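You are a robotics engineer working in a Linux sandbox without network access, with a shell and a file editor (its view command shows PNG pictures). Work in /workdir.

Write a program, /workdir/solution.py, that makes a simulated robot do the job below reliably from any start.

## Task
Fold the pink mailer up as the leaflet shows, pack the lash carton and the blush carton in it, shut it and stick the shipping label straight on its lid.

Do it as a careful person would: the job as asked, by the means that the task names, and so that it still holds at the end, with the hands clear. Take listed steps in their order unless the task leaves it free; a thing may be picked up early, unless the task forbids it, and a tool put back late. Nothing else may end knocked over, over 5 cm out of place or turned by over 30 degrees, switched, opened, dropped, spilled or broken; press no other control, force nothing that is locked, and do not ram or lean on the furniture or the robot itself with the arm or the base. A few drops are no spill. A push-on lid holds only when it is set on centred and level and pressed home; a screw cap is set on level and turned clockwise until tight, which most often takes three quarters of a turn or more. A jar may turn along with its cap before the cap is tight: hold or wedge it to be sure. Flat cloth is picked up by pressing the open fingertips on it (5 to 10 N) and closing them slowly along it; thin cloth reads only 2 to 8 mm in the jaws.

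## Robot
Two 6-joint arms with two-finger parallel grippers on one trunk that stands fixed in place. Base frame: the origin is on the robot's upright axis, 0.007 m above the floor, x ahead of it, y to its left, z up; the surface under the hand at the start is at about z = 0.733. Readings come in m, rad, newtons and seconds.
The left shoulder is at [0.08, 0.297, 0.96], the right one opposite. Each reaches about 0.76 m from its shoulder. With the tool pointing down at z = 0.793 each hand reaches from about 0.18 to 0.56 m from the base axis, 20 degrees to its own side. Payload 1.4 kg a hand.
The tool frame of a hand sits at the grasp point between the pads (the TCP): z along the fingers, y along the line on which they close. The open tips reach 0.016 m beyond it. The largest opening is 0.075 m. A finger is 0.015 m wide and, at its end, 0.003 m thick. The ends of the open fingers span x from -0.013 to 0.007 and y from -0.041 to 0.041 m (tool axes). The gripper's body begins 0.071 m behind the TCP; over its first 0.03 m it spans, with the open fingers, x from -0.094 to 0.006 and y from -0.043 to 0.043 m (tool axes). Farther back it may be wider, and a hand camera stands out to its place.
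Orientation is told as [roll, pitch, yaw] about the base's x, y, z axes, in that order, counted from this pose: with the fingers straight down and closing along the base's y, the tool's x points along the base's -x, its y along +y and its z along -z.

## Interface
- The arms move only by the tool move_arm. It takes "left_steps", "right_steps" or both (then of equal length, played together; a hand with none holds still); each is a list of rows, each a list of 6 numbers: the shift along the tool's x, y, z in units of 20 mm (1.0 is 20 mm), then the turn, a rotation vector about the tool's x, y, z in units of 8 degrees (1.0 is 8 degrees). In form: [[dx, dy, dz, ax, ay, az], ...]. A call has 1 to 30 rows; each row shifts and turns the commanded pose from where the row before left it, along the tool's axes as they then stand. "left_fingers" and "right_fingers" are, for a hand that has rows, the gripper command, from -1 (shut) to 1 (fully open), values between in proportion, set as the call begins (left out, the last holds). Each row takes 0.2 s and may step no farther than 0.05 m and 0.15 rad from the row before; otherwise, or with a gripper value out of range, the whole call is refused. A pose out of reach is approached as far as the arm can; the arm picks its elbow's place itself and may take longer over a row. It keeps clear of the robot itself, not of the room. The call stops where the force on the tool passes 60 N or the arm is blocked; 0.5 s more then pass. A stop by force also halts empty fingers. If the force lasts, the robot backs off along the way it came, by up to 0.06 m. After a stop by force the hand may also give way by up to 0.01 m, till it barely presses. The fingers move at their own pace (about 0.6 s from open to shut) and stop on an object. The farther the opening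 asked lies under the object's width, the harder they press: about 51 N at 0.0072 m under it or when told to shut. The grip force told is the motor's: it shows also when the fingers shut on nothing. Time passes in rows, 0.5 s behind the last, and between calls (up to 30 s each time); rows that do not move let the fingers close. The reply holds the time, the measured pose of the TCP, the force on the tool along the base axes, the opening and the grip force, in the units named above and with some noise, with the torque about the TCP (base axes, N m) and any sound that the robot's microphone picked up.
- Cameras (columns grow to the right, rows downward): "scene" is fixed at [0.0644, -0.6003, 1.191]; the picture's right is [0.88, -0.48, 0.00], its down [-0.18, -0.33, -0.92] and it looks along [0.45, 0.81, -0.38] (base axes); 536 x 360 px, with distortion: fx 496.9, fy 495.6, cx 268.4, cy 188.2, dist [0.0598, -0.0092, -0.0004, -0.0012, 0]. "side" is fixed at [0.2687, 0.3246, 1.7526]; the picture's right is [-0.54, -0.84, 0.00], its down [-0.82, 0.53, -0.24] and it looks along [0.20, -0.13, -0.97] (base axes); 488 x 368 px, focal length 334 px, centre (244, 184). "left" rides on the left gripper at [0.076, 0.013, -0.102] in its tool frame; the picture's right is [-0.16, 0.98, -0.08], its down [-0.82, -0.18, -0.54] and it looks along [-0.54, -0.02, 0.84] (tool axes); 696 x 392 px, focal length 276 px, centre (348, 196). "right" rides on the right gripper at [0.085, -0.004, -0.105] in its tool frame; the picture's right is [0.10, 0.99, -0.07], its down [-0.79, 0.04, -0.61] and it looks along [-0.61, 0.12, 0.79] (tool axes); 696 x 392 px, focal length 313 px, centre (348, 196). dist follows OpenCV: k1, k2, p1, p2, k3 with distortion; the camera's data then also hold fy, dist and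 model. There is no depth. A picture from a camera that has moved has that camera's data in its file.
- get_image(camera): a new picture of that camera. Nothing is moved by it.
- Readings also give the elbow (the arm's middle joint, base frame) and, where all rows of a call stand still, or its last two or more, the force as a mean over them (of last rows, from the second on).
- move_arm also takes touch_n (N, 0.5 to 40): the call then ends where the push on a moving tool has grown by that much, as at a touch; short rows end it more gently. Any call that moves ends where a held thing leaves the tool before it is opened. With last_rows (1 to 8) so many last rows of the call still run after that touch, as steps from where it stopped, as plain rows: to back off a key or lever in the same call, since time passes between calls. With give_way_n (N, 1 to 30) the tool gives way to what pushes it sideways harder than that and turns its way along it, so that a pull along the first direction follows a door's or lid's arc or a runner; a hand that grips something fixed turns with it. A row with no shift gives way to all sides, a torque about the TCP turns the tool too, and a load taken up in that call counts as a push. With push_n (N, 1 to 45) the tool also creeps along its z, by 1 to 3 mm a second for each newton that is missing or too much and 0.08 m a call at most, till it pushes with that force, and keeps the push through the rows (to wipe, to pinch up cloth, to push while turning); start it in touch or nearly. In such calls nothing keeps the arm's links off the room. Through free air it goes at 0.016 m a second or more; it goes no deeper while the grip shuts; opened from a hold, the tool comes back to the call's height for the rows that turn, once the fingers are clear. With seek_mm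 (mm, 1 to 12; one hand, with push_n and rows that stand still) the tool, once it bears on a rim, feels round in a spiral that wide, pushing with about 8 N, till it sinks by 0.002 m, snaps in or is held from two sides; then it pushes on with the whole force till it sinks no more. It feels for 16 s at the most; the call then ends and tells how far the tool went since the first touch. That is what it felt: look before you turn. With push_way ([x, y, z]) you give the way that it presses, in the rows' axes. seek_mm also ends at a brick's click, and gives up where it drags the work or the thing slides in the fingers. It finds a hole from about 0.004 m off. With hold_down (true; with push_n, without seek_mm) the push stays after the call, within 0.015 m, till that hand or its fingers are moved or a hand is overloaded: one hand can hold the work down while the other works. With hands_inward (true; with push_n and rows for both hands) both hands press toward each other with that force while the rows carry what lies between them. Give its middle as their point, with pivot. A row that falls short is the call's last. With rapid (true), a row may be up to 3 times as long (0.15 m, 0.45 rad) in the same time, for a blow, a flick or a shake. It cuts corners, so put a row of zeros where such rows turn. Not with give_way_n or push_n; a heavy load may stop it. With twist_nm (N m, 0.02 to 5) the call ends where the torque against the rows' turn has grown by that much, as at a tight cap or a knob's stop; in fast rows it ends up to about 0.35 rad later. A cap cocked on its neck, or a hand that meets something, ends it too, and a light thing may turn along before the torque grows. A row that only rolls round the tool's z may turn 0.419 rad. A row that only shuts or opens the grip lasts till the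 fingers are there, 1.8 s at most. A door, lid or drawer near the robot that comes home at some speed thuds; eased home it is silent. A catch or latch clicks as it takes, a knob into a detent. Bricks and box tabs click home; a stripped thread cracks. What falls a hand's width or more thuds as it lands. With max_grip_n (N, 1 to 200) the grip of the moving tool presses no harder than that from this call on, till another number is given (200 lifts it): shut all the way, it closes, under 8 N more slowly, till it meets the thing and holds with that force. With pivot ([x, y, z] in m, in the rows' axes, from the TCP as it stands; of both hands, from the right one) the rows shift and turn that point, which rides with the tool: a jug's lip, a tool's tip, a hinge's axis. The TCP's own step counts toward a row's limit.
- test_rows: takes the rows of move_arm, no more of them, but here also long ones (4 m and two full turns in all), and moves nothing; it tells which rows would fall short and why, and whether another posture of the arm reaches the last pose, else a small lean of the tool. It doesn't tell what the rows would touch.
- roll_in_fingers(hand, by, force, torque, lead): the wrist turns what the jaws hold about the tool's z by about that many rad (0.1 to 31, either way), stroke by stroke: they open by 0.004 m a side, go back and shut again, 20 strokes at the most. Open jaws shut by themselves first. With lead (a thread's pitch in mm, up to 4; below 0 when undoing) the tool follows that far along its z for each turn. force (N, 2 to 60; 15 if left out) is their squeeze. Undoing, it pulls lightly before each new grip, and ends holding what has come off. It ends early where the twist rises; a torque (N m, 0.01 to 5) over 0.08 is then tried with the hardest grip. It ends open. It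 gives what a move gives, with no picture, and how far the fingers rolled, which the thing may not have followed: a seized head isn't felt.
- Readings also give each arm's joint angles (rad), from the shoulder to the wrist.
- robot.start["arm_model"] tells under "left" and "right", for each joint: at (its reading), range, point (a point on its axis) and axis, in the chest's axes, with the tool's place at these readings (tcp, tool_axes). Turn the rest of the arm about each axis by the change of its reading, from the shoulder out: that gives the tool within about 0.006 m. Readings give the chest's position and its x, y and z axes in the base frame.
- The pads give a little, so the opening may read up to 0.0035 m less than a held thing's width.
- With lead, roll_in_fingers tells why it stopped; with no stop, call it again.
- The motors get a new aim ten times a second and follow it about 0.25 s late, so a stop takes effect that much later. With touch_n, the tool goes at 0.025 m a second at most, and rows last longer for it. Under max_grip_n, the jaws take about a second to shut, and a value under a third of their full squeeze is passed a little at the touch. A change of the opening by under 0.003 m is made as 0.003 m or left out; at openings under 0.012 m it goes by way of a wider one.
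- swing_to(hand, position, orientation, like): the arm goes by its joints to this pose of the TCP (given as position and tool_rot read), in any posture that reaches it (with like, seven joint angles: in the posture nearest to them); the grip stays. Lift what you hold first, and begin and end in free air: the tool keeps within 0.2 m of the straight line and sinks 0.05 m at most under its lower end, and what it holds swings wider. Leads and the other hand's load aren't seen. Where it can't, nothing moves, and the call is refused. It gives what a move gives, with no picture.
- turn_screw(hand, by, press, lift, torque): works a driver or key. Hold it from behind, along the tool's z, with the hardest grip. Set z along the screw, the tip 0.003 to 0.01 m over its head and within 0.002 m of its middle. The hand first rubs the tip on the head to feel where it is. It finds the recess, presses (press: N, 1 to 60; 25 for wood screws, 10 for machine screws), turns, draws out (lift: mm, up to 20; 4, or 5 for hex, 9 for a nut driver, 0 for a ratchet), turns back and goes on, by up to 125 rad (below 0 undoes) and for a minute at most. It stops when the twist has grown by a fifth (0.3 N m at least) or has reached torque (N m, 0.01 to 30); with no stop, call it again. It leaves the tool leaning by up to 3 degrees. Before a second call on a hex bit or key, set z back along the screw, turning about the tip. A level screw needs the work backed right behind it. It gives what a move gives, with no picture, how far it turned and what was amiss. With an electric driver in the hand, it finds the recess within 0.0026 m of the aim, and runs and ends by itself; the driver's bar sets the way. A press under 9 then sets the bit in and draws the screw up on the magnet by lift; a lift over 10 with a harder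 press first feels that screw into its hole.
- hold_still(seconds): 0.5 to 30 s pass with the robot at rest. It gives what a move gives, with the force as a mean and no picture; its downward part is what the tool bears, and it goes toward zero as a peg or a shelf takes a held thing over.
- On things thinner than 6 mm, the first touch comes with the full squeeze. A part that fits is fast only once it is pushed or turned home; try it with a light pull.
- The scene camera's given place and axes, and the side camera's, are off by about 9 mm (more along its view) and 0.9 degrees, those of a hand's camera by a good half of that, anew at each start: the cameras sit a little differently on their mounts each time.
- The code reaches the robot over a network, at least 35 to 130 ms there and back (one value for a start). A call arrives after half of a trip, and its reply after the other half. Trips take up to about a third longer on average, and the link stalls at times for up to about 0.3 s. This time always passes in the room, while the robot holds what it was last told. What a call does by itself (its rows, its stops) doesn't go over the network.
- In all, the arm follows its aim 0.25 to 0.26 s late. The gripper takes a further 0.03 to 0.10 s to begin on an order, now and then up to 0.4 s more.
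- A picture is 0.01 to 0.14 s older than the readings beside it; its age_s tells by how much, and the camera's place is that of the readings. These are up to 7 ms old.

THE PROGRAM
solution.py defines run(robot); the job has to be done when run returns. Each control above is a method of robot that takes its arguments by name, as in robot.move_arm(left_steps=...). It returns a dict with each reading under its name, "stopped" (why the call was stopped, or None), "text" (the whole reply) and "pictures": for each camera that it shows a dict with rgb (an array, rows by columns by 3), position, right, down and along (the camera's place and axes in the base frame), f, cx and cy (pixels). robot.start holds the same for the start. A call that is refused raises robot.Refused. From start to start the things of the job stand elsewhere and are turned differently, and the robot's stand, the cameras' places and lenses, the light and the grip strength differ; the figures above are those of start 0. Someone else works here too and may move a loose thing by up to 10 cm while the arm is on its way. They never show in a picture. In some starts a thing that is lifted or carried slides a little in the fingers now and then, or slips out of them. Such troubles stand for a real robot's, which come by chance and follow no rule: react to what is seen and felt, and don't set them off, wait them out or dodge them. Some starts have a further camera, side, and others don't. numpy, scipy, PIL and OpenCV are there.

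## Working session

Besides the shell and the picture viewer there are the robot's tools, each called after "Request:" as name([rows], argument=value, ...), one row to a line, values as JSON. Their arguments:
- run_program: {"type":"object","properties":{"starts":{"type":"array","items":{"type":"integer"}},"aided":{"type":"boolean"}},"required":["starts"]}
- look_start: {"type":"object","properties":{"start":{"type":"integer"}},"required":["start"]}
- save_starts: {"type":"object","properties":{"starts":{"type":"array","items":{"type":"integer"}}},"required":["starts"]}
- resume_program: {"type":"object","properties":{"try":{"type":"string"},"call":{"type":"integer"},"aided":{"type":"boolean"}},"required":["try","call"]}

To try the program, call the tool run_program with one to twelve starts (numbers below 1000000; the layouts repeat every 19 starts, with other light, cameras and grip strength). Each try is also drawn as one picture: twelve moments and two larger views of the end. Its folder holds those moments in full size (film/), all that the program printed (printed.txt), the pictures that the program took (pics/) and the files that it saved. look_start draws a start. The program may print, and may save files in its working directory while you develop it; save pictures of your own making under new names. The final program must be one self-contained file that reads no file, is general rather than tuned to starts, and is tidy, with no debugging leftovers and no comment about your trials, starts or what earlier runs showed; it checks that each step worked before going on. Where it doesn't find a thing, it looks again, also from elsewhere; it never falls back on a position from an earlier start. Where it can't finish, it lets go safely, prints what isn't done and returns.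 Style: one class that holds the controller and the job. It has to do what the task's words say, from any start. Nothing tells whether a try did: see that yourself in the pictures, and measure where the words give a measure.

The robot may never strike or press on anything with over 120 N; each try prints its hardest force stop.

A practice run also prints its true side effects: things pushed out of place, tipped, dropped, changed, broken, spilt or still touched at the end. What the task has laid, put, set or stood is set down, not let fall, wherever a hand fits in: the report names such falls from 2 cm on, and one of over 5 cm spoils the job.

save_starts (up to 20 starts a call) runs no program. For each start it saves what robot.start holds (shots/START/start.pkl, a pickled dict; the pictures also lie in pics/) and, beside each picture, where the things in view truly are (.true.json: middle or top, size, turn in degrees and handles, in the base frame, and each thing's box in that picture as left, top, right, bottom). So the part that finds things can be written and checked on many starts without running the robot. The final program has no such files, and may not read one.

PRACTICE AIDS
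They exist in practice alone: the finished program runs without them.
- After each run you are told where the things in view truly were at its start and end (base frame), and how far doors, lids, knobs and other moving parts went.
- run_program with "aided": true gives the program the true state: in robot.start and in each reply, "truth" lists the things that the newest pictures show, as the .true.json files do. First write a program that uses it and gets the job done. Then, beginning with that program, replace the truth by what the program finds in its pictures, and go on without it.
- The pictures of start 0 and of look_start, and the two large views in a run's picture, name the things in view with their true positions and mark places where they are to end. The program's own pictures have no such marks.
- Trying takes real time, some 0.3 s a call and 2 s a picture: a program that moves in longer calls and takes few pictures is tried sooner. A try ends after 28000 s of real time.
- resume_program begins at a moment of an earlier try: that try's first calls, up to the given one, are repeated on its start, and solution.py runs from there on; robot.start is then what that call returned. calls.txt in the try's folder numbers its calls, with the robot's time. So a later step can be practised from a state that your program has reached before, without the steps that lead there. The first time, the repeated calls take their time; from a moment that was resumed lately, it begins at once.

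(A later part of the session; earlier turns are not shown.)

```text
truly, at the start (base frame, m): pink mailer middle [0.354, 0.031, 0.743], turned -89.0 degrees; lash carton middle [0.266, 0.363, 0.75], turned 163.0 degrees; pink mailer inside top [0.358, 0.031, 0.745], turned -89.0 degrees; blush carton middle [0.383, 0.398, 0.751], turned -34.0 degrees; shipping label middle [0.498, -0.21, 0.817], turned -74.0 degrees; pink mailer front wall middle [0.267, 0.029, 0.743], turned to 0.0 degrees (shut 90.0, open 0.0); pink mailer right front ear middle [0.27, -0.091, 0.743], turned to -0.0 degrees (shut 90.0, open 0.0); pink mailer left inner wall middle [0.35, 0.23, 0.743], turned to 0.0 degrees (shut 90.0, open 0.0); pink mailer left wall top middle [0.35, 0.196, 0.743], turned to 0.0 degrees (shut 90.0, open 0.0); pink mailer right outer wall middle [0.357, -0.099, 0.743], turned to -0.0 degrees (shut 90.0, open 0.0); pink mailer left outer wall middle [0.351, 0.161, 0.743], turned to -0.0 degrees (shut 90.0, open 0.0); pink mailer right wall top middle [0.358, -0.134, 0.743], turned to 0.0 degrees (shut 90.0, open 0.0); pink mailer left front ear middle [0.265, 0.149, 0.743], turned to -0.0 degrees (shut 90.0, open 0.0); pink mailer back wall middle [0.442, 0.033, 0.743], turned to -0.0 degrees (shut 90.0, open 0.0); pink mailer left back ear middle [0.438, 0.153, 0.743], turned to 0.0 degrees (shut 90.0, open 0.0); pink mailer right inner wall middle [0.359, -0.168, 0.743], turned to 0.0 degrees (shut 90.0, open 0.0)
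truly, at the end (base frame, m): shipping label middle [0.427, 0.09, 0.806], turned -89.0 degrees; pink mailer left wall top middle [0.425, 0.187, 0.806], turned to 86.5 degrees (shut 90.0, open 0.0); pink mailer left inner wall middle [0.425, 0.183, 0.776], turned to 92.8 degrees (shut 90.0, open 0.0); pink mailer right wall top middle [0.43, -0.004, 0.806], turned to 91.6 degrees (shut 90.0, open 0.0); pink mailer right outer wall middle [0.43, -0.007, 0.775], turned to 89.6 degrees (shut 90.0, open 0.0); pink mailer right inner wall middle [0.429, 0.0, 0.775], turned to 87.8 degrees (shut 90.0, open 0.0); pink mailer lid middle [0.428, 0.092, 0.804], turned to 91.5 degrees (shut 90.0, open 0.0); label feeder middle [0.537, -0.198, 0.779], turned -74.0 degrees; pink mailer tuck flap middle [0.373, 0.09, 0.774], turned to 88.1 degrees (shut 90.0, open 0.0); pink mailer front wall middle [0.37, 0.09, 0.774], turned to 89.4 degrees (shut 90.0, open 0.0); pink mailer back wall middle [0.483, 0.093, 0.775], turned to 90.9 degrees (shut 90.0, open 0.0); mailer leaflet middle [0.785, 0.137, 0.874], turned -83.0 degrees; wax strip box middle [0.781, 0.522, 0.813], turned -91.0 degrees
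truly, parts that move: pink mailer front wall turns from 90 (shut) to 0 (open) degrees: 0 at the start, 0 to 122.1 on the way, 89.4 at the end; pink mailer right front ear turns from 90 (shut) to 0 (open) degrees: -0 at the start, -1.2 to 167.8 on the way, 89.5 at the end; pink mailer left inner wall turns from 90 (shut) to 0 (open) degrees: 0 at the start, 0 to 106.7 on the way, 92.8 at the end; pink mailer left wall top turns from 90 (shut) to 0 (open) degrees: 0 at the start, 0 to 99.1 on the way, 86.5 at the end; pink mailer right outer wall turns from 90 (shut) to 0 (open) degrees: -0 at the start, -2.8 to 90.4 on the way, 89.6 at the end; pink mailer left outer wall turns from 90 (shut) to 0 (open) degrees: -0 at the start, -4.9 to 90.4 on the way, 89.6 at the end; pink mailer right wall top turns from 90 (shut) to 0 (open) degrees: 0 at the start, 0 to 97.7 on the way, 91.6 at the end; pink mailer left front ear turns from 90 (shut) to 0 (open) degrees: -0 at the start, -0 to 152.9 on the way, 89.5 at the end

start 358: the program ran to its end; ended at 870 s after 631 calls; force stops 0; side effects: none; picture: runs/133_start358/film.png
truly, at the start (base frame, m): pink mailer middle [0.403, 0.027, 0.748], turned -72.0 degrees; lash carton middle [0.348, 0.333, 0.755], turned 87.0 degrees; pink mailer inside top [0.407, 0.028, 0.749], turned -72.0 degrees; blush carton middle [0.651, 0.378, 0.755], turned -75.0 degrees; shipping label middle [0.575, -0.238, 0.821], turned -74.0 degrees; pink mailer left inner wall middle [0.34, 0.216, 0.748], turned to 0.0 degrees (shut 90.0, open 0.0); pink mailer left wall top middle [0.351, 0.183, 0.748], turned to 0.0 degrees (shut 90.0, open 0.0); pink mailer front wall middle [0.32, -0.001, 0.748], turned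 to 0.0 degrees (shut 90.0, open 0.0); pink mailer left outer wall middle [0.362, 0.15, 0.748], turned to -0.0 degrees (shut 90.0, open 0.0); pink mailer right front ear middle [0.359, -0.114, 0.748], turned to -0.0 degrees (shut 90.0, open 0.0); pink mailer left front ear middle [0.283, 0.113, 0.748], turned to -0.0 degrees (shut 90.0, open 0.0); pink mailer left back ear middle [0.447, 0.168, 0.748], turned to 0.0 degrees (shut 90.0, open 0.0); pink mailer right outer wall middle [0.444, -0.097, 0.748], turned to -0.0 degrees (shut 90.0, open 0.0); pink mailer right wall top middle [0.455, -0.13, 0.748], turned to 0.0 degrees (shut 90.0, open 0.0); pink mailer left lid wing middle [0.534, 0.187, 0.748], turned to 0.0 degrees (shut 90.0, open 0.0); pink mailer right inner wall middle [0.466, -0.162, 0.748], turned to 0.0 degrees (shut 90.0, open 0.0)
truly, at the end (base frame, m): shipping label middle [0.436, 0.029, 0.81], turned -87.0 degrees; pink mailer left wall top middle [0.433, 0.13, 0.811], turned to 86.6 degrees (shut 90.0, open 0.0); pink mailer left outer wall middle [0.433, 0.133, 0.78], turned to 89.6 degrees (shut 90.0, open 0.0); pink mailer left inner wall middle [0.434, 0.126, 0.78], turned to 92.8 degrees (shut 90.0, open 0.0); pink mailer right wall top middle [0.442, -0.06, 0.811], turned to 89.3 degrees (shut 90.0, open 0.0); pink mailer right outer wall middle [0.442, -0.064, 0.78], turned to 89.6 degrees (shut 90.0, open 0.0); pink mailer right inner wall middle [0.442, -0.056, 0.78], turned to 90.0 degrees (shut 90.0, open 0.0); pink mailer lid middle [0.438, 0.035, 0.808], turned to 91.5 degrees (shut 90.0, open 0.0); pink mailer tuck flap middle [0.384, 0.033, 0.778], turned to 88.1 degrees (shut 90.0, open 0.0); pink mailer front wall middle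 [0.381, 0.032, 0.779], turned to 89.3 degrees (shut 90.0, open 0.0); pink mailer back wall middle [0.493, 0.037, 0.779], turned to 91.0 degrees (shut 90.0, open 0.0); label feeder middle [0.614, -0.227, 0.784], turned -74.0 degrees; mailer leaflet middle [0.804, 0.042, 0.879], turned -90.0 degrees; wax strip box middle [0.814, 0.44, 0.824], turned -83.0 degrees
truly, parts that move: pink mailer left inner wall turns from 90 (shut) to 0 (open) degrees: 0 at the start, -0.4 to 106.3 on the way, 92.8 at the end; pink mailer left wall top turns from 90 (shut) to 0 (open) degrees: 0 at the start, -0.4 to 98.5 on the way, 86.6 at the end; pink mailer front wall turns from 90 (shut) to 0 (open) degrees: 0 at the start, 0 to 124.7 on the way, 89.3 at the end; pink mailer left outer wall turns from 90 (shut) to 0 (open) degrees: -0 at the start, -6.8 to 90.4 on the way, 89.6 at the end; pink mailer right front ear turns from 90 (shut) to 0 (open) degrees: -0 at the start, -0.3 to 167.4 on the way, 89.5 at the end; pink mailer left front ear turns from 90 (shut) to 0 (open) degrees: -0 at the start, -0 to 156.2 on the way, 89.5 at the end; pink mailer left back ear turns from 90 (shut) to 0 (open) degrees: 0 at the start, -78.5 to 172 on the way, 89.5 at the end; pink mailer right outer wall turns from 90 (shut) to 0 (open) degrees: -0 at the start, -1.4 to 90.4 on the way, 89.6 at the end

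start 359: the program ran to its end; ended at 812 s after 560 calls; force stops 0; side effects: none; picture: runs/133_start359/film.png
truly, at the start (base frame, m): pink mailer middle [0.446, 0.031, 0.745], turned -128.0 degrees; lash carton middle [0.711, 0.212, 0.752], turned 154.0 degrees; pink mailer inside top [0.449, 0.029, 0.746], turned -128.0 degrees; blush carton middle [0.557, 0.375, 0.752], turned -151.0 degrees; shipping label middle [0.576, -0.304, 0.818], turned -112.0 degrees; pink mailer left front ear middle [0.451, 0.179, 0.745], turned to -0.0 degrees (shut 90.0, open 0.0); pink mailer front wall middle [0.377, 0.085, 0.745], turned to 0.0 degrees (shut 90.0, open 0.0); pink mailer right front ear middle [0.304, -0.01, 0.745], turned to -0.0 degrees (shut 90.0, open 0.0); pink mailer right wall top middle [0.344, -0.099, 0.745], turned to 0.0 degrees (shut 90.0, open 0.0); pink mailer right inner wall middle [0.323, -0.126, 0.745], turned to 0.0 degrees (shut 90.0, open 0.0); pink mailer right outer wall middle [0.366, -0.071, 0.745], turned to -0.0 degrees (shut 90.0, open 0.0); pink mailer left outer wall middle [0.526, 0.134, 0.745], turned to -0.0 degrees (shut 90.0, open 0.0); pink mailer left wall top middle [0.547, 0.161, 0.745], turned to 0.0 degrees (shut 90.0, open 0.0); pink mailer left inner wall middle [0.568, 0.188, 0.745], turned to 0.0 degrees (shut 90.0, open 0.0); pink mailer right back ear middle [0.44, -0.117, 0.745], turned to 0.0 degrees (shut 90.0, open 0.0); pink mailer left back ear middle [0.588, 0.072, 0.745], turned to 0.0 degrees (shut 90.0, open 0.0)
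truly, at the end (base frame, m): shipping label middle [0.433, 0.024, 0.807], turned -93.0 degrees; pink mailer left wall top middle [0.44, 0.124, 0.808], turned to 86.8 degrees (shut 90.0, open 0.0); pink mailer left outer wall middle [0.441, 0.128, 0.776], turned to 89.6 degrees (shut 90.0, open 0.0); pink mailer right wall top middle [0.43, -0.066, 0.808], turned to 87.1 degrees (shut 90.0, open 0.0); pink mailer left inner wall middle [0.44, 0.121, 0.777], turned to 92.5 degrees (shut 90.0, open 0.0); pink mailer right outer wall middle [0.43, -0.069, 0.776], turned to 89.6 degrees (shut 90.0, open 0.0); pink mailer right inner wall middle [0.43, -0.062, 0.777], turned to 92.2 degrees (shut 90.0, open 0.0); pink mailer lid middle [0.436, 0.029, 0.805], turned to 91.4 degrees (shut 90.0, open 0.0); pink mailer front wall middle [0.379, 0.032, 0.776], turned to 89.4 degrees (shut 90.0, open 0.0); pink mailer tuck flap middle [0.382, 0.032, 0.775], turned to 88.1 degrees (shut 90.0, open 0.0); pink mailer back wall middle [0.491, 0.026, 0.776], turned to 91.0 degrees (shut 90.0, open 0.0); label feeder middle [0.613, -0.319, 0.781], turned -112.0 degrees
truly, parts that move: pink mailer left front ear turns from 90 (shut) to 0 (open) degrees: -0 at the start, -0 to 160.7 on the way, 89.5 at the end; pink mailer front wall turns from 90 (shut) to 0 (open) degrees: 0 at the start, 0 to 121.1 on the way, 89.4 at the end; pink mailer right front ear turns from 90 (shut) to 0 (open) degrees: -0 at the start, -0 to 170.6 on the way, 89.5 at the end; pink mailer right wall top turns from 90 (shut) to 0 (open) degrees: 0 at the start, 0 to 98.6 on the way, 87.1 at the end; pink mailer right inner wall turns from 90 (shut) to 0 (open) degrees: 0 at the start, 0 to 105.7 on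 the way, 92.2 at the end; pink mailer right outer wall turns from 90 (shut) to 0 (open) degrees: -0 at the start, -2.9 to 90.4 on the way, 89.6 at the end; pink mailer left outer wall turns from 90 (shut) to 0 (open) degrees: -0 at the start, -7.1 to 90.4 on the way, 89.6 at the end; pink mailer left wall top turns from 90 (shut) to 0 (open) degrees: 0 at the start, 0 to 98.7 on the way, 86.8 at the end
```

```bash
cd /workdir && ls runs | tail -15 && grep TROUBLE runs/133*/out.txt | head -40; wc -l src/*.py
```

```text
130_start307
131_start307
132_start307
133_start307
133_start310
133_start311
133_start332
133_start343
133_start347
133_start348
133_start350
133_start353
133_start357
133_start358
133_start359
   421 src/a_head.py
   190 src/b_core.py
   142 src/c_calib.py
   202 src/c_see.py
   116 src/c_track.py
   122 src/d_plan.py
   334 src/e_fold.py
   113 src/f_lid.py
   144 src/f_pack.py
    81 src/g_label.py
   168 src/h_job.py
     4 src/z_run.py
  2037 total
```

```bash
cd /workdir && cat src/a_head.py
```

```text
"""Folds a roll-end mailer with two arms, packs two cartons in it, shuts it and labels it.

Lengths are in mm, forces in N and angles in rad unless a name or comment says degrees.
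A pose is a 4x4 matrix. The mailer's frame lies on the table under the middle of its floor,
with x toward a side wall, y toward the lid and z up.
"""
import re
from contextlib import suppress
from functools import cache, partial
from itertools import product

import cv2
import numpy as np
from scipy import ndimage
from scipy.optimize import least_squares, minimize
from scipy.spatial.transform import Rotation

DEG = np.pi / 180
SIDE = {"left": 1, "right": -1}
OTHER = {"left": "right", "right": "left"}

# The arm: each joint's axis, the link behind it, its range, its motor's stiffness in N mm / rad,
# and how far it gives, unseen by the motor, for each rad that the motor gives.
AXES = (2, 1, 1, 1, 0, 2)
LINKS = np.array([[20, 0, 0], [0, 0, 264], [245, 0, 60], [0, 0, -74], [0, 0, 0], [-44, 0, -166.3]])
LOW = np.array([-2.58, -1.536, -1.536, -3.107, -1.536, -2.059])
HIGH = np.array([2.58, 2.059, 1.483, -0.035, 1.536, 2.059])
STIFFNESS = np.array([80, 80, 80, 10, 10, 10]) * 1e3
GIVE = np.array([0.24, 0.11, 0.04, 0.12, 0.08, 0.1])
DOWN = np.diag([-1.0, 1.0, -1.0])
TIP = np.array([0.0, 0.0, 16.0])
BASE = np.eye(4)
SLACK = np.zeros((2, 3))
HOLD = 12.5
MOST_LEAD = 162

# The arm's shape as rows of balls: the frame that carries a row, its first and last ball (x, y, z, radius), its count.
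SHAPE = [(frame, np.linspace(first, last, count)) for frame, first, last, count in (
    (6, (0, 0, 10, 6), (-8, 0, -50, 16), 5), (6, (-12, 0, -4, 6), (-79, 0, -55, 10), 5),
    (6, (-85, -35, -67, 11), (-85, 35, -67, 11), 4), (6, (-5, -35, -67, 11), (-5, 35, -67, 11), 4),
    (6, (-45, -33, -67, 13), (-45, 33, -67, 13), 3), (6, (-44, 0, -100, 30), (-44, 0, -166, 33), 4),
    (6, (92, 0, -115, 20), (92, 0, -115, 20), 1), (6, (65, 0, -112, 8), (0, 0, -108, 8), 4),
    (3, (20, 0, -74, 34), (64, 0, -74, 36), 3), (3, (0, -20, 0, 33), (0, 20, 0, 33), 2),
    (2, (0, 0, 40, 45), (205, 0, 60, 35), 6))]

# Poses of the left hand for calibrating on the blank: x, y, height over the table, roll, pitch, yaw.
SURVEY = ((280, 170, 200, 0, 6, -20), (330, 200, 130, -30, 0, -10), (400, 230, 140, 0, -20, -80),
          (470, 230, 130, 15, 15, -105), (370, 230, 160, -5, 5, -65), (400, 150, 140, -20, -25, 10),
          (300, 160, 130, -10, 18, 25))

# Poses for looking round the table, given in the same way.
ROUNDS = ((400, 380, 200, 0, -25, 0), (270, 400, 195, 0, 8, 20), (420, 200, 200, 0, -30, -20),
          (370, 440, 190, 0, -20, 50), (300, 200, 195, 0, 0, -20))

# The label, how high it lies on its feeder, and the cartons' usual sizes.
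LABEL = np.array([(30, -42.5, 0), (30, 42.5, 0), (-30, 42.5, 0), (-30, -42.5, 0)])
FEEDER_HEIGHT = 75
FEEDER_TOP = ((-35, 5), (35, 5), (35, 65), (-35, 65))
CARTONS = {"lash": np.array([96, 45]), "blush": np.array([52, 52])}
CARTON_HEIGHT = 17.5

# The mailer's die cut.
CARD = 2.7
LID_TOP = 64.2
HALF_OUTLINE = np.array([
    (12, -119.5), (95, -119.5), (95, -117.5), (123, -115.5), (147, -101.5), (147, -62.5), (144, -58),
    (161.3, -58), (161.3, -53.6), (168, -53.6), (229, -51.3), (229, -40), (231.5, -38), (231.5, -20),
    (229, -18), (229, 18), (231.5, 20), (231.5, 38), (229, 40), (229, 51.3), (168, 53.6), (161.3, 53.6),
    (161.3, 58), (144, 58), (147, 62.5), (147, 101.5), (123, 115.5), (95, 117.5), (91, 119.4), (87.2, 122),
    (98, 124.5), (110, 131.5), (121, 142.5), (131, 155), (140.3, 170), (140.3, 205), (87.2, 222.5),
    (87.2, 229.2), (82, 229.2), (82, 266), (80.5, 273.7), (76.1, 280.1), (69.7, 284.5), (62, 286)])
OUTLINE = np.r_[HALF_OUTLINE, HALF_OUTLINE[::-1] * [-1, 1], [(-9, -113), (-4, -109), (4, -109), (9, -113)]]
OUTLINE = np.c_[OUTLINE, np.full(len(OUTLINE), CARD)]
HUB = np.array([0, 45, 0])
FREE_DEPTH = 460

# Where the right hand passes lower than the feeder's top while it folds its side.
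RIGHT_SWEEP = ((300, -125, 0), (335, -34, 0), (320, 56, 0), (275, 175, 0))

# Nooks of the outline that face each other: a fingertip's seat in the one and in the other (x, y, way out in degrees).
NOOKS = [((-114, 124, 166), (114, 124, 14))]
for far_nook in ((154, 65, 45), (114, 124, 14), (89, 230, 37)):
    NOOKS += [((-154, -65, -135), far_nook), ((154, -65, -45), (-far_nook[0], far_nook[1], 180 - far_nook[2]))]

# Its panels: the one it hangs on, the way from there, how far out its crease lies, and its corners on the blank.
PANELS = {
    "floor": (None, (0, 0), 0, [(-98.2, -56.5), (98.2, -56.5), (98.2, 56.5), (-98.2, 56.5)]),
    "front": ("floor", (0, -1), 56.5, [(95, -56.5), (-95, -56.5), (-95, -119.4), (95, -119.4)]),
    "back": ("floor", (0, 1), 56.5, [(-95, 56.5), (95, 56.5), (95, 119.4), (-95, 119.4)]),
    "lid": ("back", (0, 1), 119.4, [(-87.2, 119.4), (87.2, 119.4), (87.2, 229.2), (-87.2, 229.2)]),
    "tuck": ("lid", (0, 1), 229.2, [(-82, 229.2), (82, 229.2), (82, 270), (76, 281), (66, 286),
                                    (-66, 286), (-76, 281), (-82, 270)]),
    **{f"{side} {name}": (parent.format(side), (-sign, 0), crease, [(-sign * x, y) for x, y in corners])
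       for side, sign in SIDE.items() for name, parent, crease, corners in (
           ("front ear", "front", 95, [(95, -59.5), (95, -117.5), (123, -115.5), (147, -101.5), (147, -62.5)]),
           ("back ear", "back", 95, [(95, 59.5), (95, 117.5), (123, 115.5), (147, 101.5), (147, 62.5)]),
           ("outer", "floor", 98.2, [(98.2, -58), (98.2, 58), (161.3, 58), (161.3, -58)]),
           ("top", "{} outer", 161.3, [(161.3, -53.6), (161.3, 53.6), (168, 53.6), (168, -53.6)]),
           ("inner", "{} top", 168, [(168, -53.6), (168, 53.6), (229, 51.3), (229, -51.3)]),
           ("wing", "lid", 87.2, [(87.2, 222.5), (87.2, 122), (98, 124.5), (110, 131.5), (121, 142.5),
                                  (131, 155), (140.3, 170), (140.3, 205)]))}}

# How far the creases that don't stay within 0 to 100 degrees may be found bent.
SWING = {"ear": (-56, 101), "lid": (-52, 93), "wing": (-12, 113), "tuck": (-12, 113)}


def require(condition, trouble):
    if not condition:
        raise RuntimeError(trouble)


def turn(axis, angle):
    """Rotation matrix about the x, y or z axis (0, 1, 2)."""
    c, s = np.cos(angle), np.sin(angle)
    i, j = (axis + 1) % 3, (axis + 2) % 3
    rot = np.eye(3)
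    rot[i, i], rot[i, j], rot[j, i], rot[j, j] = c, -s, s, c
    return rot


def from_rotvec(vec):
    return cv2.Rodrigues(np.array(vec, float))[0]


def to_rotvec(rot):
    return Rotation.from_matrix(rot).as_rotvec()


def pose(place=(0, 0, 0), rot=None):
    out = np.eye(4)
    out[:3, 3] = place
    if rot is not None:
        out[:3, :3] = rot
    return out


def nudge(six):
    """The small pose given by a shift and a rotation vector."""
    return pose(six[:3], from_rotvec(six[3:]))


def level_pose(x, y, z, yaw):
    return pose((x, y, z), turn(2, yaw))


def yaw_of(frame):
    return np.arctan2(frame[1, 0], frame[0, 0])


def invert(frame):
    return pose(-frame[:3, :3].T @ frame[:3, 3], frame[:3, :3].T)


def carry(frame, points):
    return np.asarray(points, float) @ frame[:3, :3].T + frame[:3, 3]


def between(a, b, share):
    spin = to_rotvec(a[:3, :3].T @ b[:3, :3])
    return pose(a[:3, 3] + share * (b[:3, 3] - a[:3, 3]), a[:3, :3] @ from_rotvec(share * spin))


def unit(vec):
    vec = np.asarray(vec, float)
    return vec / (np.linalg.norm(vec, axis=-1, keepdims=True) + 1e-12)


def wrap(angle, period=2 * np.pi):
    return (angle + period / 2) % period - period / 2


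def hand_rot(roll, pitch, yaw):
    """A hand's orientation from angles in degrees, counted from fingers down and closing along y."""
    return turn(2, yaw * DEG) @ turn(1, pitch * DEG) @ turn(0, roll * DEG) @ DOWN


def slant(lean, heading):
    """The direction that leans from straight down toward a heading, both in degrees."""
    return turn(2, heading * DEG) @ [np.sin(lean * DEG), 0, -np.cos(lean * DEG)]


def aimed(along, camera):
    """A hand's orientation from the way its fingers point and the side on which its camera stands."""
    along = unit(along)
    closing = unit(np.cross(along, camera))
    return np.array([np.cross(closing, along), closing, along]).T


def spot(frame, place, rot, push=(0, 0, 0), at=None):
    """A point of a path, given in a frame: the fingertips' pose, and their force and torque for a push at a point."""
    torque = np.zeros(3) if at is None else np.cross(np.subtract(at, place), push)
    return frame @ pose(place, rot), np.array([push, torque]) @ frame[:3, :3].T


def folded(angles):
    """For each panel, the pose that takes it from the flat blank to where the creases' angles (degrees) put it."""
    frames = {"floor": BASE}
    for name, (parent, way, crease, _) in PANELS.items():
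        if parent:
            rot = from_rotvec(np.array([way[1], -way[0], 0]) * angles.get(name, 0) * DEG)
            hinge = np.array([way[0] * crease, way[1] * crease, CARD / 2])
            frames[name] = frames[parent] @ pose(hinge - rot @ hinge, rot)
    return frames


def arm_frames(hand, joints):
    """The frames at the six joints, each turned by its joint, and then the tool's."""
    place, rot, frames = np.array([60.0, 300 * SIDE[hand], 960]), np.eye(3), []
    for axis, angle, link in zip(AXES, joints, LINKS):
        rot = rot @ turn(axis, angle)
        frames.append(pose(place, rot))
        place = place + rot @ link
    return frames + [pose(place, rot @ DOWN)]


def arm_joints(hand, tool):
    """The joint angles for a tool pose, and how far they are from their limits (below 0: out of reach)."""
    rot = tool[:3, :3] @ DOWN
    wrist = tool[:3, 3] - rot @ LINKS[5] - [60, 300 * SIDE[hand], 960]
    yaw = np.arctan2(wrist[1], wrist[0])
    rest = turn(2, -yaw) @ rot
    pitch = np.arctan2(rest[0, 2], rest[2, 2])
    out, up = np.hypot(wrist[0], wrist[1]) - 20 + 74 * np.sin(pitch), wrist[2] + 74 * np.cos(pitch)
    span, upper, fore = np.hypot(out, up), 264, np.hypot(245, 60)
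    shoulder = np.arctan2(out, up) - np.arccos(np.clip((upper**2 + span**2 - fore**2) / (2 * upper * span), -1, 1))
    elbow = np.arccos(np.clip((span**2 - upper**2 - fore**2) / (2 * upper * fore), -1, 1)) - np.arctan2(245, 60)
    joints = np.array([yaw, shoulder, elbow, pitch - shoulder - elbow,
                       -np.arcsin(np.clip(rest[1, 2], -1, 1)), np.arctan2(rest[1, 0], rest[1, 1])])
    return joints, min((joints - LOW).min(), (HIGH - joints).min(), (upper + fore - span) / 100)


def on_the_way(hand, a, b, share):
    """A pose between two fingertip poses; a wide turn goes round the way that the arm's joints can."""
    if np.linalg.norm(to_rotvec(a[:3, :3].T @ b[:3, :3])) < 2:
        return between(a, b, share)
    joints = np.mean([arm_joints(hand, tip @ pose(-TIP))[0] for tip in (a, b)], 0)
    middle = pose((a + b)[:3, 3] / 2, arm_frames(hand, joints)[6][:3, :3])
    return between(a, middle, 2 * share) if share < 0.5 else between(middle, b, 2 * share - 1)


def within_reach(hand, tip, joints):
    """The fingertip pose nearest to tip that the arm can take from these joint angles; it gives up orientation first."""
    if arm_joints(hand, tip @ pose(-TIP))[1] >= 0.07:
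        return tip

    def misfit(x):
        gap = invert(tip) @ arm_frames(hand, x)[6] @ pose(TIP)
        return np.r_[gap[:3, 3], 30 * to_rotvec(gap[:3, :3])]

    low, high = np.r_[LOW[:2] + 0.07, -1.0, LOW[3:] + 0.07], HIGH - 0.07
    fit = least_squares(misfit, np.clip(joints, low + 0.01, high - 0.01), bounds=(low, high), max_nfev=20, ftol=1e-3)
    return arm_frames(hand, fit.x)[6] @ pose(TIP)


def arm_balls(frames):
    """Balls (x, y, z, radius) that fill the hand and the forearm."""
    return np.concatenate([np.c_[carry(frames[index], row[:, :3]), row[:, 3]] for index, row in SHAPE])


def ball_gap(some, others):
    return (np.linalg.norm(some[:, None, :3] - others[:, :3], axis=2) - some[:, None, 3] - others[:, 3]).min()


def block_gap(balls, frame, half):
    """How far the nearest of the balls is from a block, given by its middle's frame and half its size."""
    beyond = np.abs(carry(invert(frame), balls[:, :3])) - half
    return (np.linalg.norm(np.maximum(beyond, 0), axis=1) + np.minimum(beyond.max(1), 0) - balls[:, 3]).min()


def body_gap(frames):
    """How far the hand is from where the robot's own guard stops it in front of the shoulders."""
    guard = np.c_[carry(frames[6], [(-32, 0, -67), (82, 0, -120), (-44, 0, -185)]), [93, 45, 45]]
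    upper_arm = np.c_[np.linspace(frames[0][:3, 3] - [0, 0, 60], frames[2][:3, 3], 8), np.full(8, 30)]
    return min(block_gap(guard, pose((0, 0, 829)), (138, 440, 21)), ball_gap(guard[:2], upper_arm))


def joint_torques(frames, point, force, torque=None):
    """The torque about each joint of a force and a torque that act at a point of the hand."""
    places = np.array([f[:3, 3] for f in frames[:6]])
    axes = np.array([f[:3, axis] for f, axis in zip(frames, AXES)])
    return np.cross(axes, point - places) @ force + (0 if torque is None else axes @ torque)


def true_tool(hand, joints, errors):
    """The tool's pose, given the joints' zero errors (6), the give of elbow and wrist (3) and a shift (3)."""
    frames = arm_frames(hand, joints)
    sag = joint_torques(frames, carry(frames[6], (-44, 0, -105)), np.array([0, 0, -0.011]))
    tool = arm_frames(hand, joints + errors[:6] + np.r_[0, 0, errors[6:9] * (sag[2:5] - [2.5, 0, 0]), 0])[6]
    tool[:3, 3] += errors[9:12]
    return tool


def camera_pose(picture):
    u, _, v = np.linalg.svd(np.array([picture["right"], picture["down"], picture["along"]]).T)
    return pose(1000 * np.asarray(picture["position"]), u @ v)


def project(view, points, eye=None):
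    """Pixels (column, row) and depths of points in a view."""
    local = carry(invert(view["eye"] if eye is None else eye), points)
    depth = np.maximum(local[..., 2], 1)
    u, v = local[..., 0] / depth, local[..., 1] / depth
    if view.get("dist") is not None:
        k1, k2, p1, p2, k3 = view["dist"]
        r = np.minimum(u * u + v * v, 1)
        gain = 1 + r * (k1 + r * (k2 + r * k3))
        u, v = u * gain + 2 * p1 * u * v + p2 * (r + 2 * u * u), v * gain + p1 * (r + 2 * v * v) + 2 * p2 * u * v
    pixels = np.stack([view["f"] * u + view["cx"] - 0.5, view.get("fy", view["f"]) * v + view["cy"] - 0.5], -1)
    return pixels, local[..., 2]


def in_view(view, pixels, depth, border=3):
    rows, cols = view["rgb"].shape[:2]
    return (depth > 15) & (pixels >= border).all(-1) & (pixels < [cols - 1 - border, rows - 1 - border]).all(-1)


def sample(image, pixels):
    """Interpolated values of an image at a 2-d array of pixels."""
    pixels = np.clip(pixels, -1e4, 1e4).astype(np.float32)
    return cv2.remap(image, pixels[..., 0], pixels[..., 1], cv2.INTER_LINEAR, borderMode=cv2.BORDER_REPLICATE)


def along_edges(corners, step, shortest=8):
    """Points spread along a closed polygon's longer edges, and the edges' directions there."""
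    points, ways = [], []
    for a, b in zip(corners, np.roll(corners, -1, 0)):
        length = np.linalg.norm(b - a)
        if length >= shortest:
            count = max(1, int(length / step))
            points += [a + (b - a) * (i + 0.5) / count for i in range(count)]
            ways += [(b - a) / length] * count
    return np.array(points), np.array(ways)


def on_plane(view, pixels, height):
    """Where the rays through pixels of an undistorted view meet a level plane (x, y)."""
    rays = np.c_[(pixels + 0.5 - [view["cx"], view["cy"]]) / view["f"], np.ones(len(pixels))] @ view["eye"][:3, :3].T
    return view["eye"][:2, 3] + rays[:, :2] * (height - view["eye"][2, 3]) / np.minimum(rays[:, 2:], -0.05)


def match_shape(image, inner, outer, turns=range(0, 360, 4)):
    """Finds where a top view is high in one polygon and low in and around another: x, y, yaw and the mean contrast."""
    best = (-np.inf,)
    for yaw in np.array(turns) * DEG:
        inside, around = (cv2.fillPoly(np.zeros((141, 141), np.float32), [np.int32(
            (np.array(corners)[:, :2] @ turn(2, yaw)[:2, :2].T / 5 + 70)[:, ::-1] * 16)], 1, shift=4)
            for corners in (inner, outer))
        around = cv2.dilate(around, np.ones((9, 9), np.uint8))
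        score = cv2.filter2D(np.float32(image), -1, inside - 0.5 * around * (1 - inside), borderType=cv2.BORDER_CONSTANT)
        best = max(best, (score.max() / inside.sum(), *np.unravel_index(score.argmax(), score.shape), yaw))
    contrast, row, col, yaw = best
    return 5 * row, 5 * col - 800, yaw, contrast


def log_colour(rgb):
    return np.log(cv2.GaussianBlur(rgb.astype(np.float32), (0, 0), 0.7) + 12)


def log_pink(rgb):
    """How pink each pixel is; neither brightness nor a colour cast changes the differences."""
    return log_colour(rgb) @ np.float32([1, -2, 1])


def strongest_step(image, usable, pixels, normals, reach):
    """Where the image falls most steeply along each normal: offsets in pixels and heights of the steps."""
    offsets = np.arange(-reach - 3, reach + 3.01, 0.5)
    lines = pixels[:, None] + offsets[None, :, None] * normals[:, None]
    values, good = sample(image, lines), sample(usable.astype(np.float32), lines) > 0.5
    fall = 0.65 * (values[:, 4:-8] - values[:, 8:-4] + values[:, 5:-7] - values[:, 7:-5])
    index = np.arange(len(fall))
    best = (fall * (good[:, 12:] & good[:, :-12])).argmax(1).clip(1, fall.shape[1] - 2)
    before, peak, after = (fall[index, best + i] for i in (-1, 0, 1))
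    fine = ((before - after) / (before + after - 2 * peak - 1e-9) / 4).clip(-0.5, 0.5)
    return offsets[6:-6][best] + fine, peak * (good[index, best] & good[index, best + 12])


def follow_edges(views, place, choose, size, reaches):
    """Fits a model to where the views' images fall off across its edges.

    place gives the edges' points for size numbers, each in units of its own doubt; choose gives for them and a view
    the outward normals and which points show. reaches tell, round by round, how far to search, in mm.
    Returns the numbers, and for each point in how many views it fitted and in how many it should have.
    """
    numbers = np.zeros(size)
    for reach in reaches:
        points, matches = place(numbers), []
        for view in views:
            pixels, depth = project(view, points)
            normals, shown = choose(view, numbers)
            shown = shown & in_view(view, pixels, depth)
            span = int(np.clip(reach * view["f"] / np.median(depth[shown] if shown.any() else 500), 2, 40))
            offset, height = strongest_step(view["image"], view["usable"], pixels, normals, span)
            found = shown & (height > 0.3)
            shown &= sample(np.float32(view["usable"]), pixels[None])[0] > 0.5
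            matches.append((view, found, shown, (pixels + offset[:, None] * normals)[found], normals[found] / max(0.7, span / 5)))

        def misfits(x):
            moved = place(x)
            return [((project(view, moved[found])[0] - targets) * across).sum(1) for view, found, _, targets, across in matches]

        numbers = least_squares(lambda x: np.concatenate(misfits(x) + [x / 2] * 8), numbers, loss="cauchy", max_nfev=8).x
    fitted = np.zeros(len(points))
    for (_, found, *_), misfit in zip(matches, misfits(numbers)):
        fitted[found] += np.abs(misfit) < 3
    return numbers, fitted, sum(shown | found for _, found, shown, *_ in matches)


def panel_model():
    """The panels' corners (eight each), points along their edges and the points a step on, each with its panel's index."""
    groups = [[], [], []]
    for index, (*_, corners) in enumerate(PANELS.values()):
        points, ways = along_edges(np.array(corners), 12)
        for group, places in zip(groups, ((corners + corners[-1:] * 4)[:8], points, points + 12 * ways)):
            group += [(index, x, y, CARD / 2, 1) for x, y in places]
    return [(np.array(group)[:, 0].astype(int), np.array(group)[:, 1:]) for group in groups]


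MODEL = panel_model()
EXTENTS = np.array([np.r_[np.max(c, 0) + np.min(c, 0), np.ptp(c, 0) - 2] / 2 for *_, c in PANELS.values()])
```

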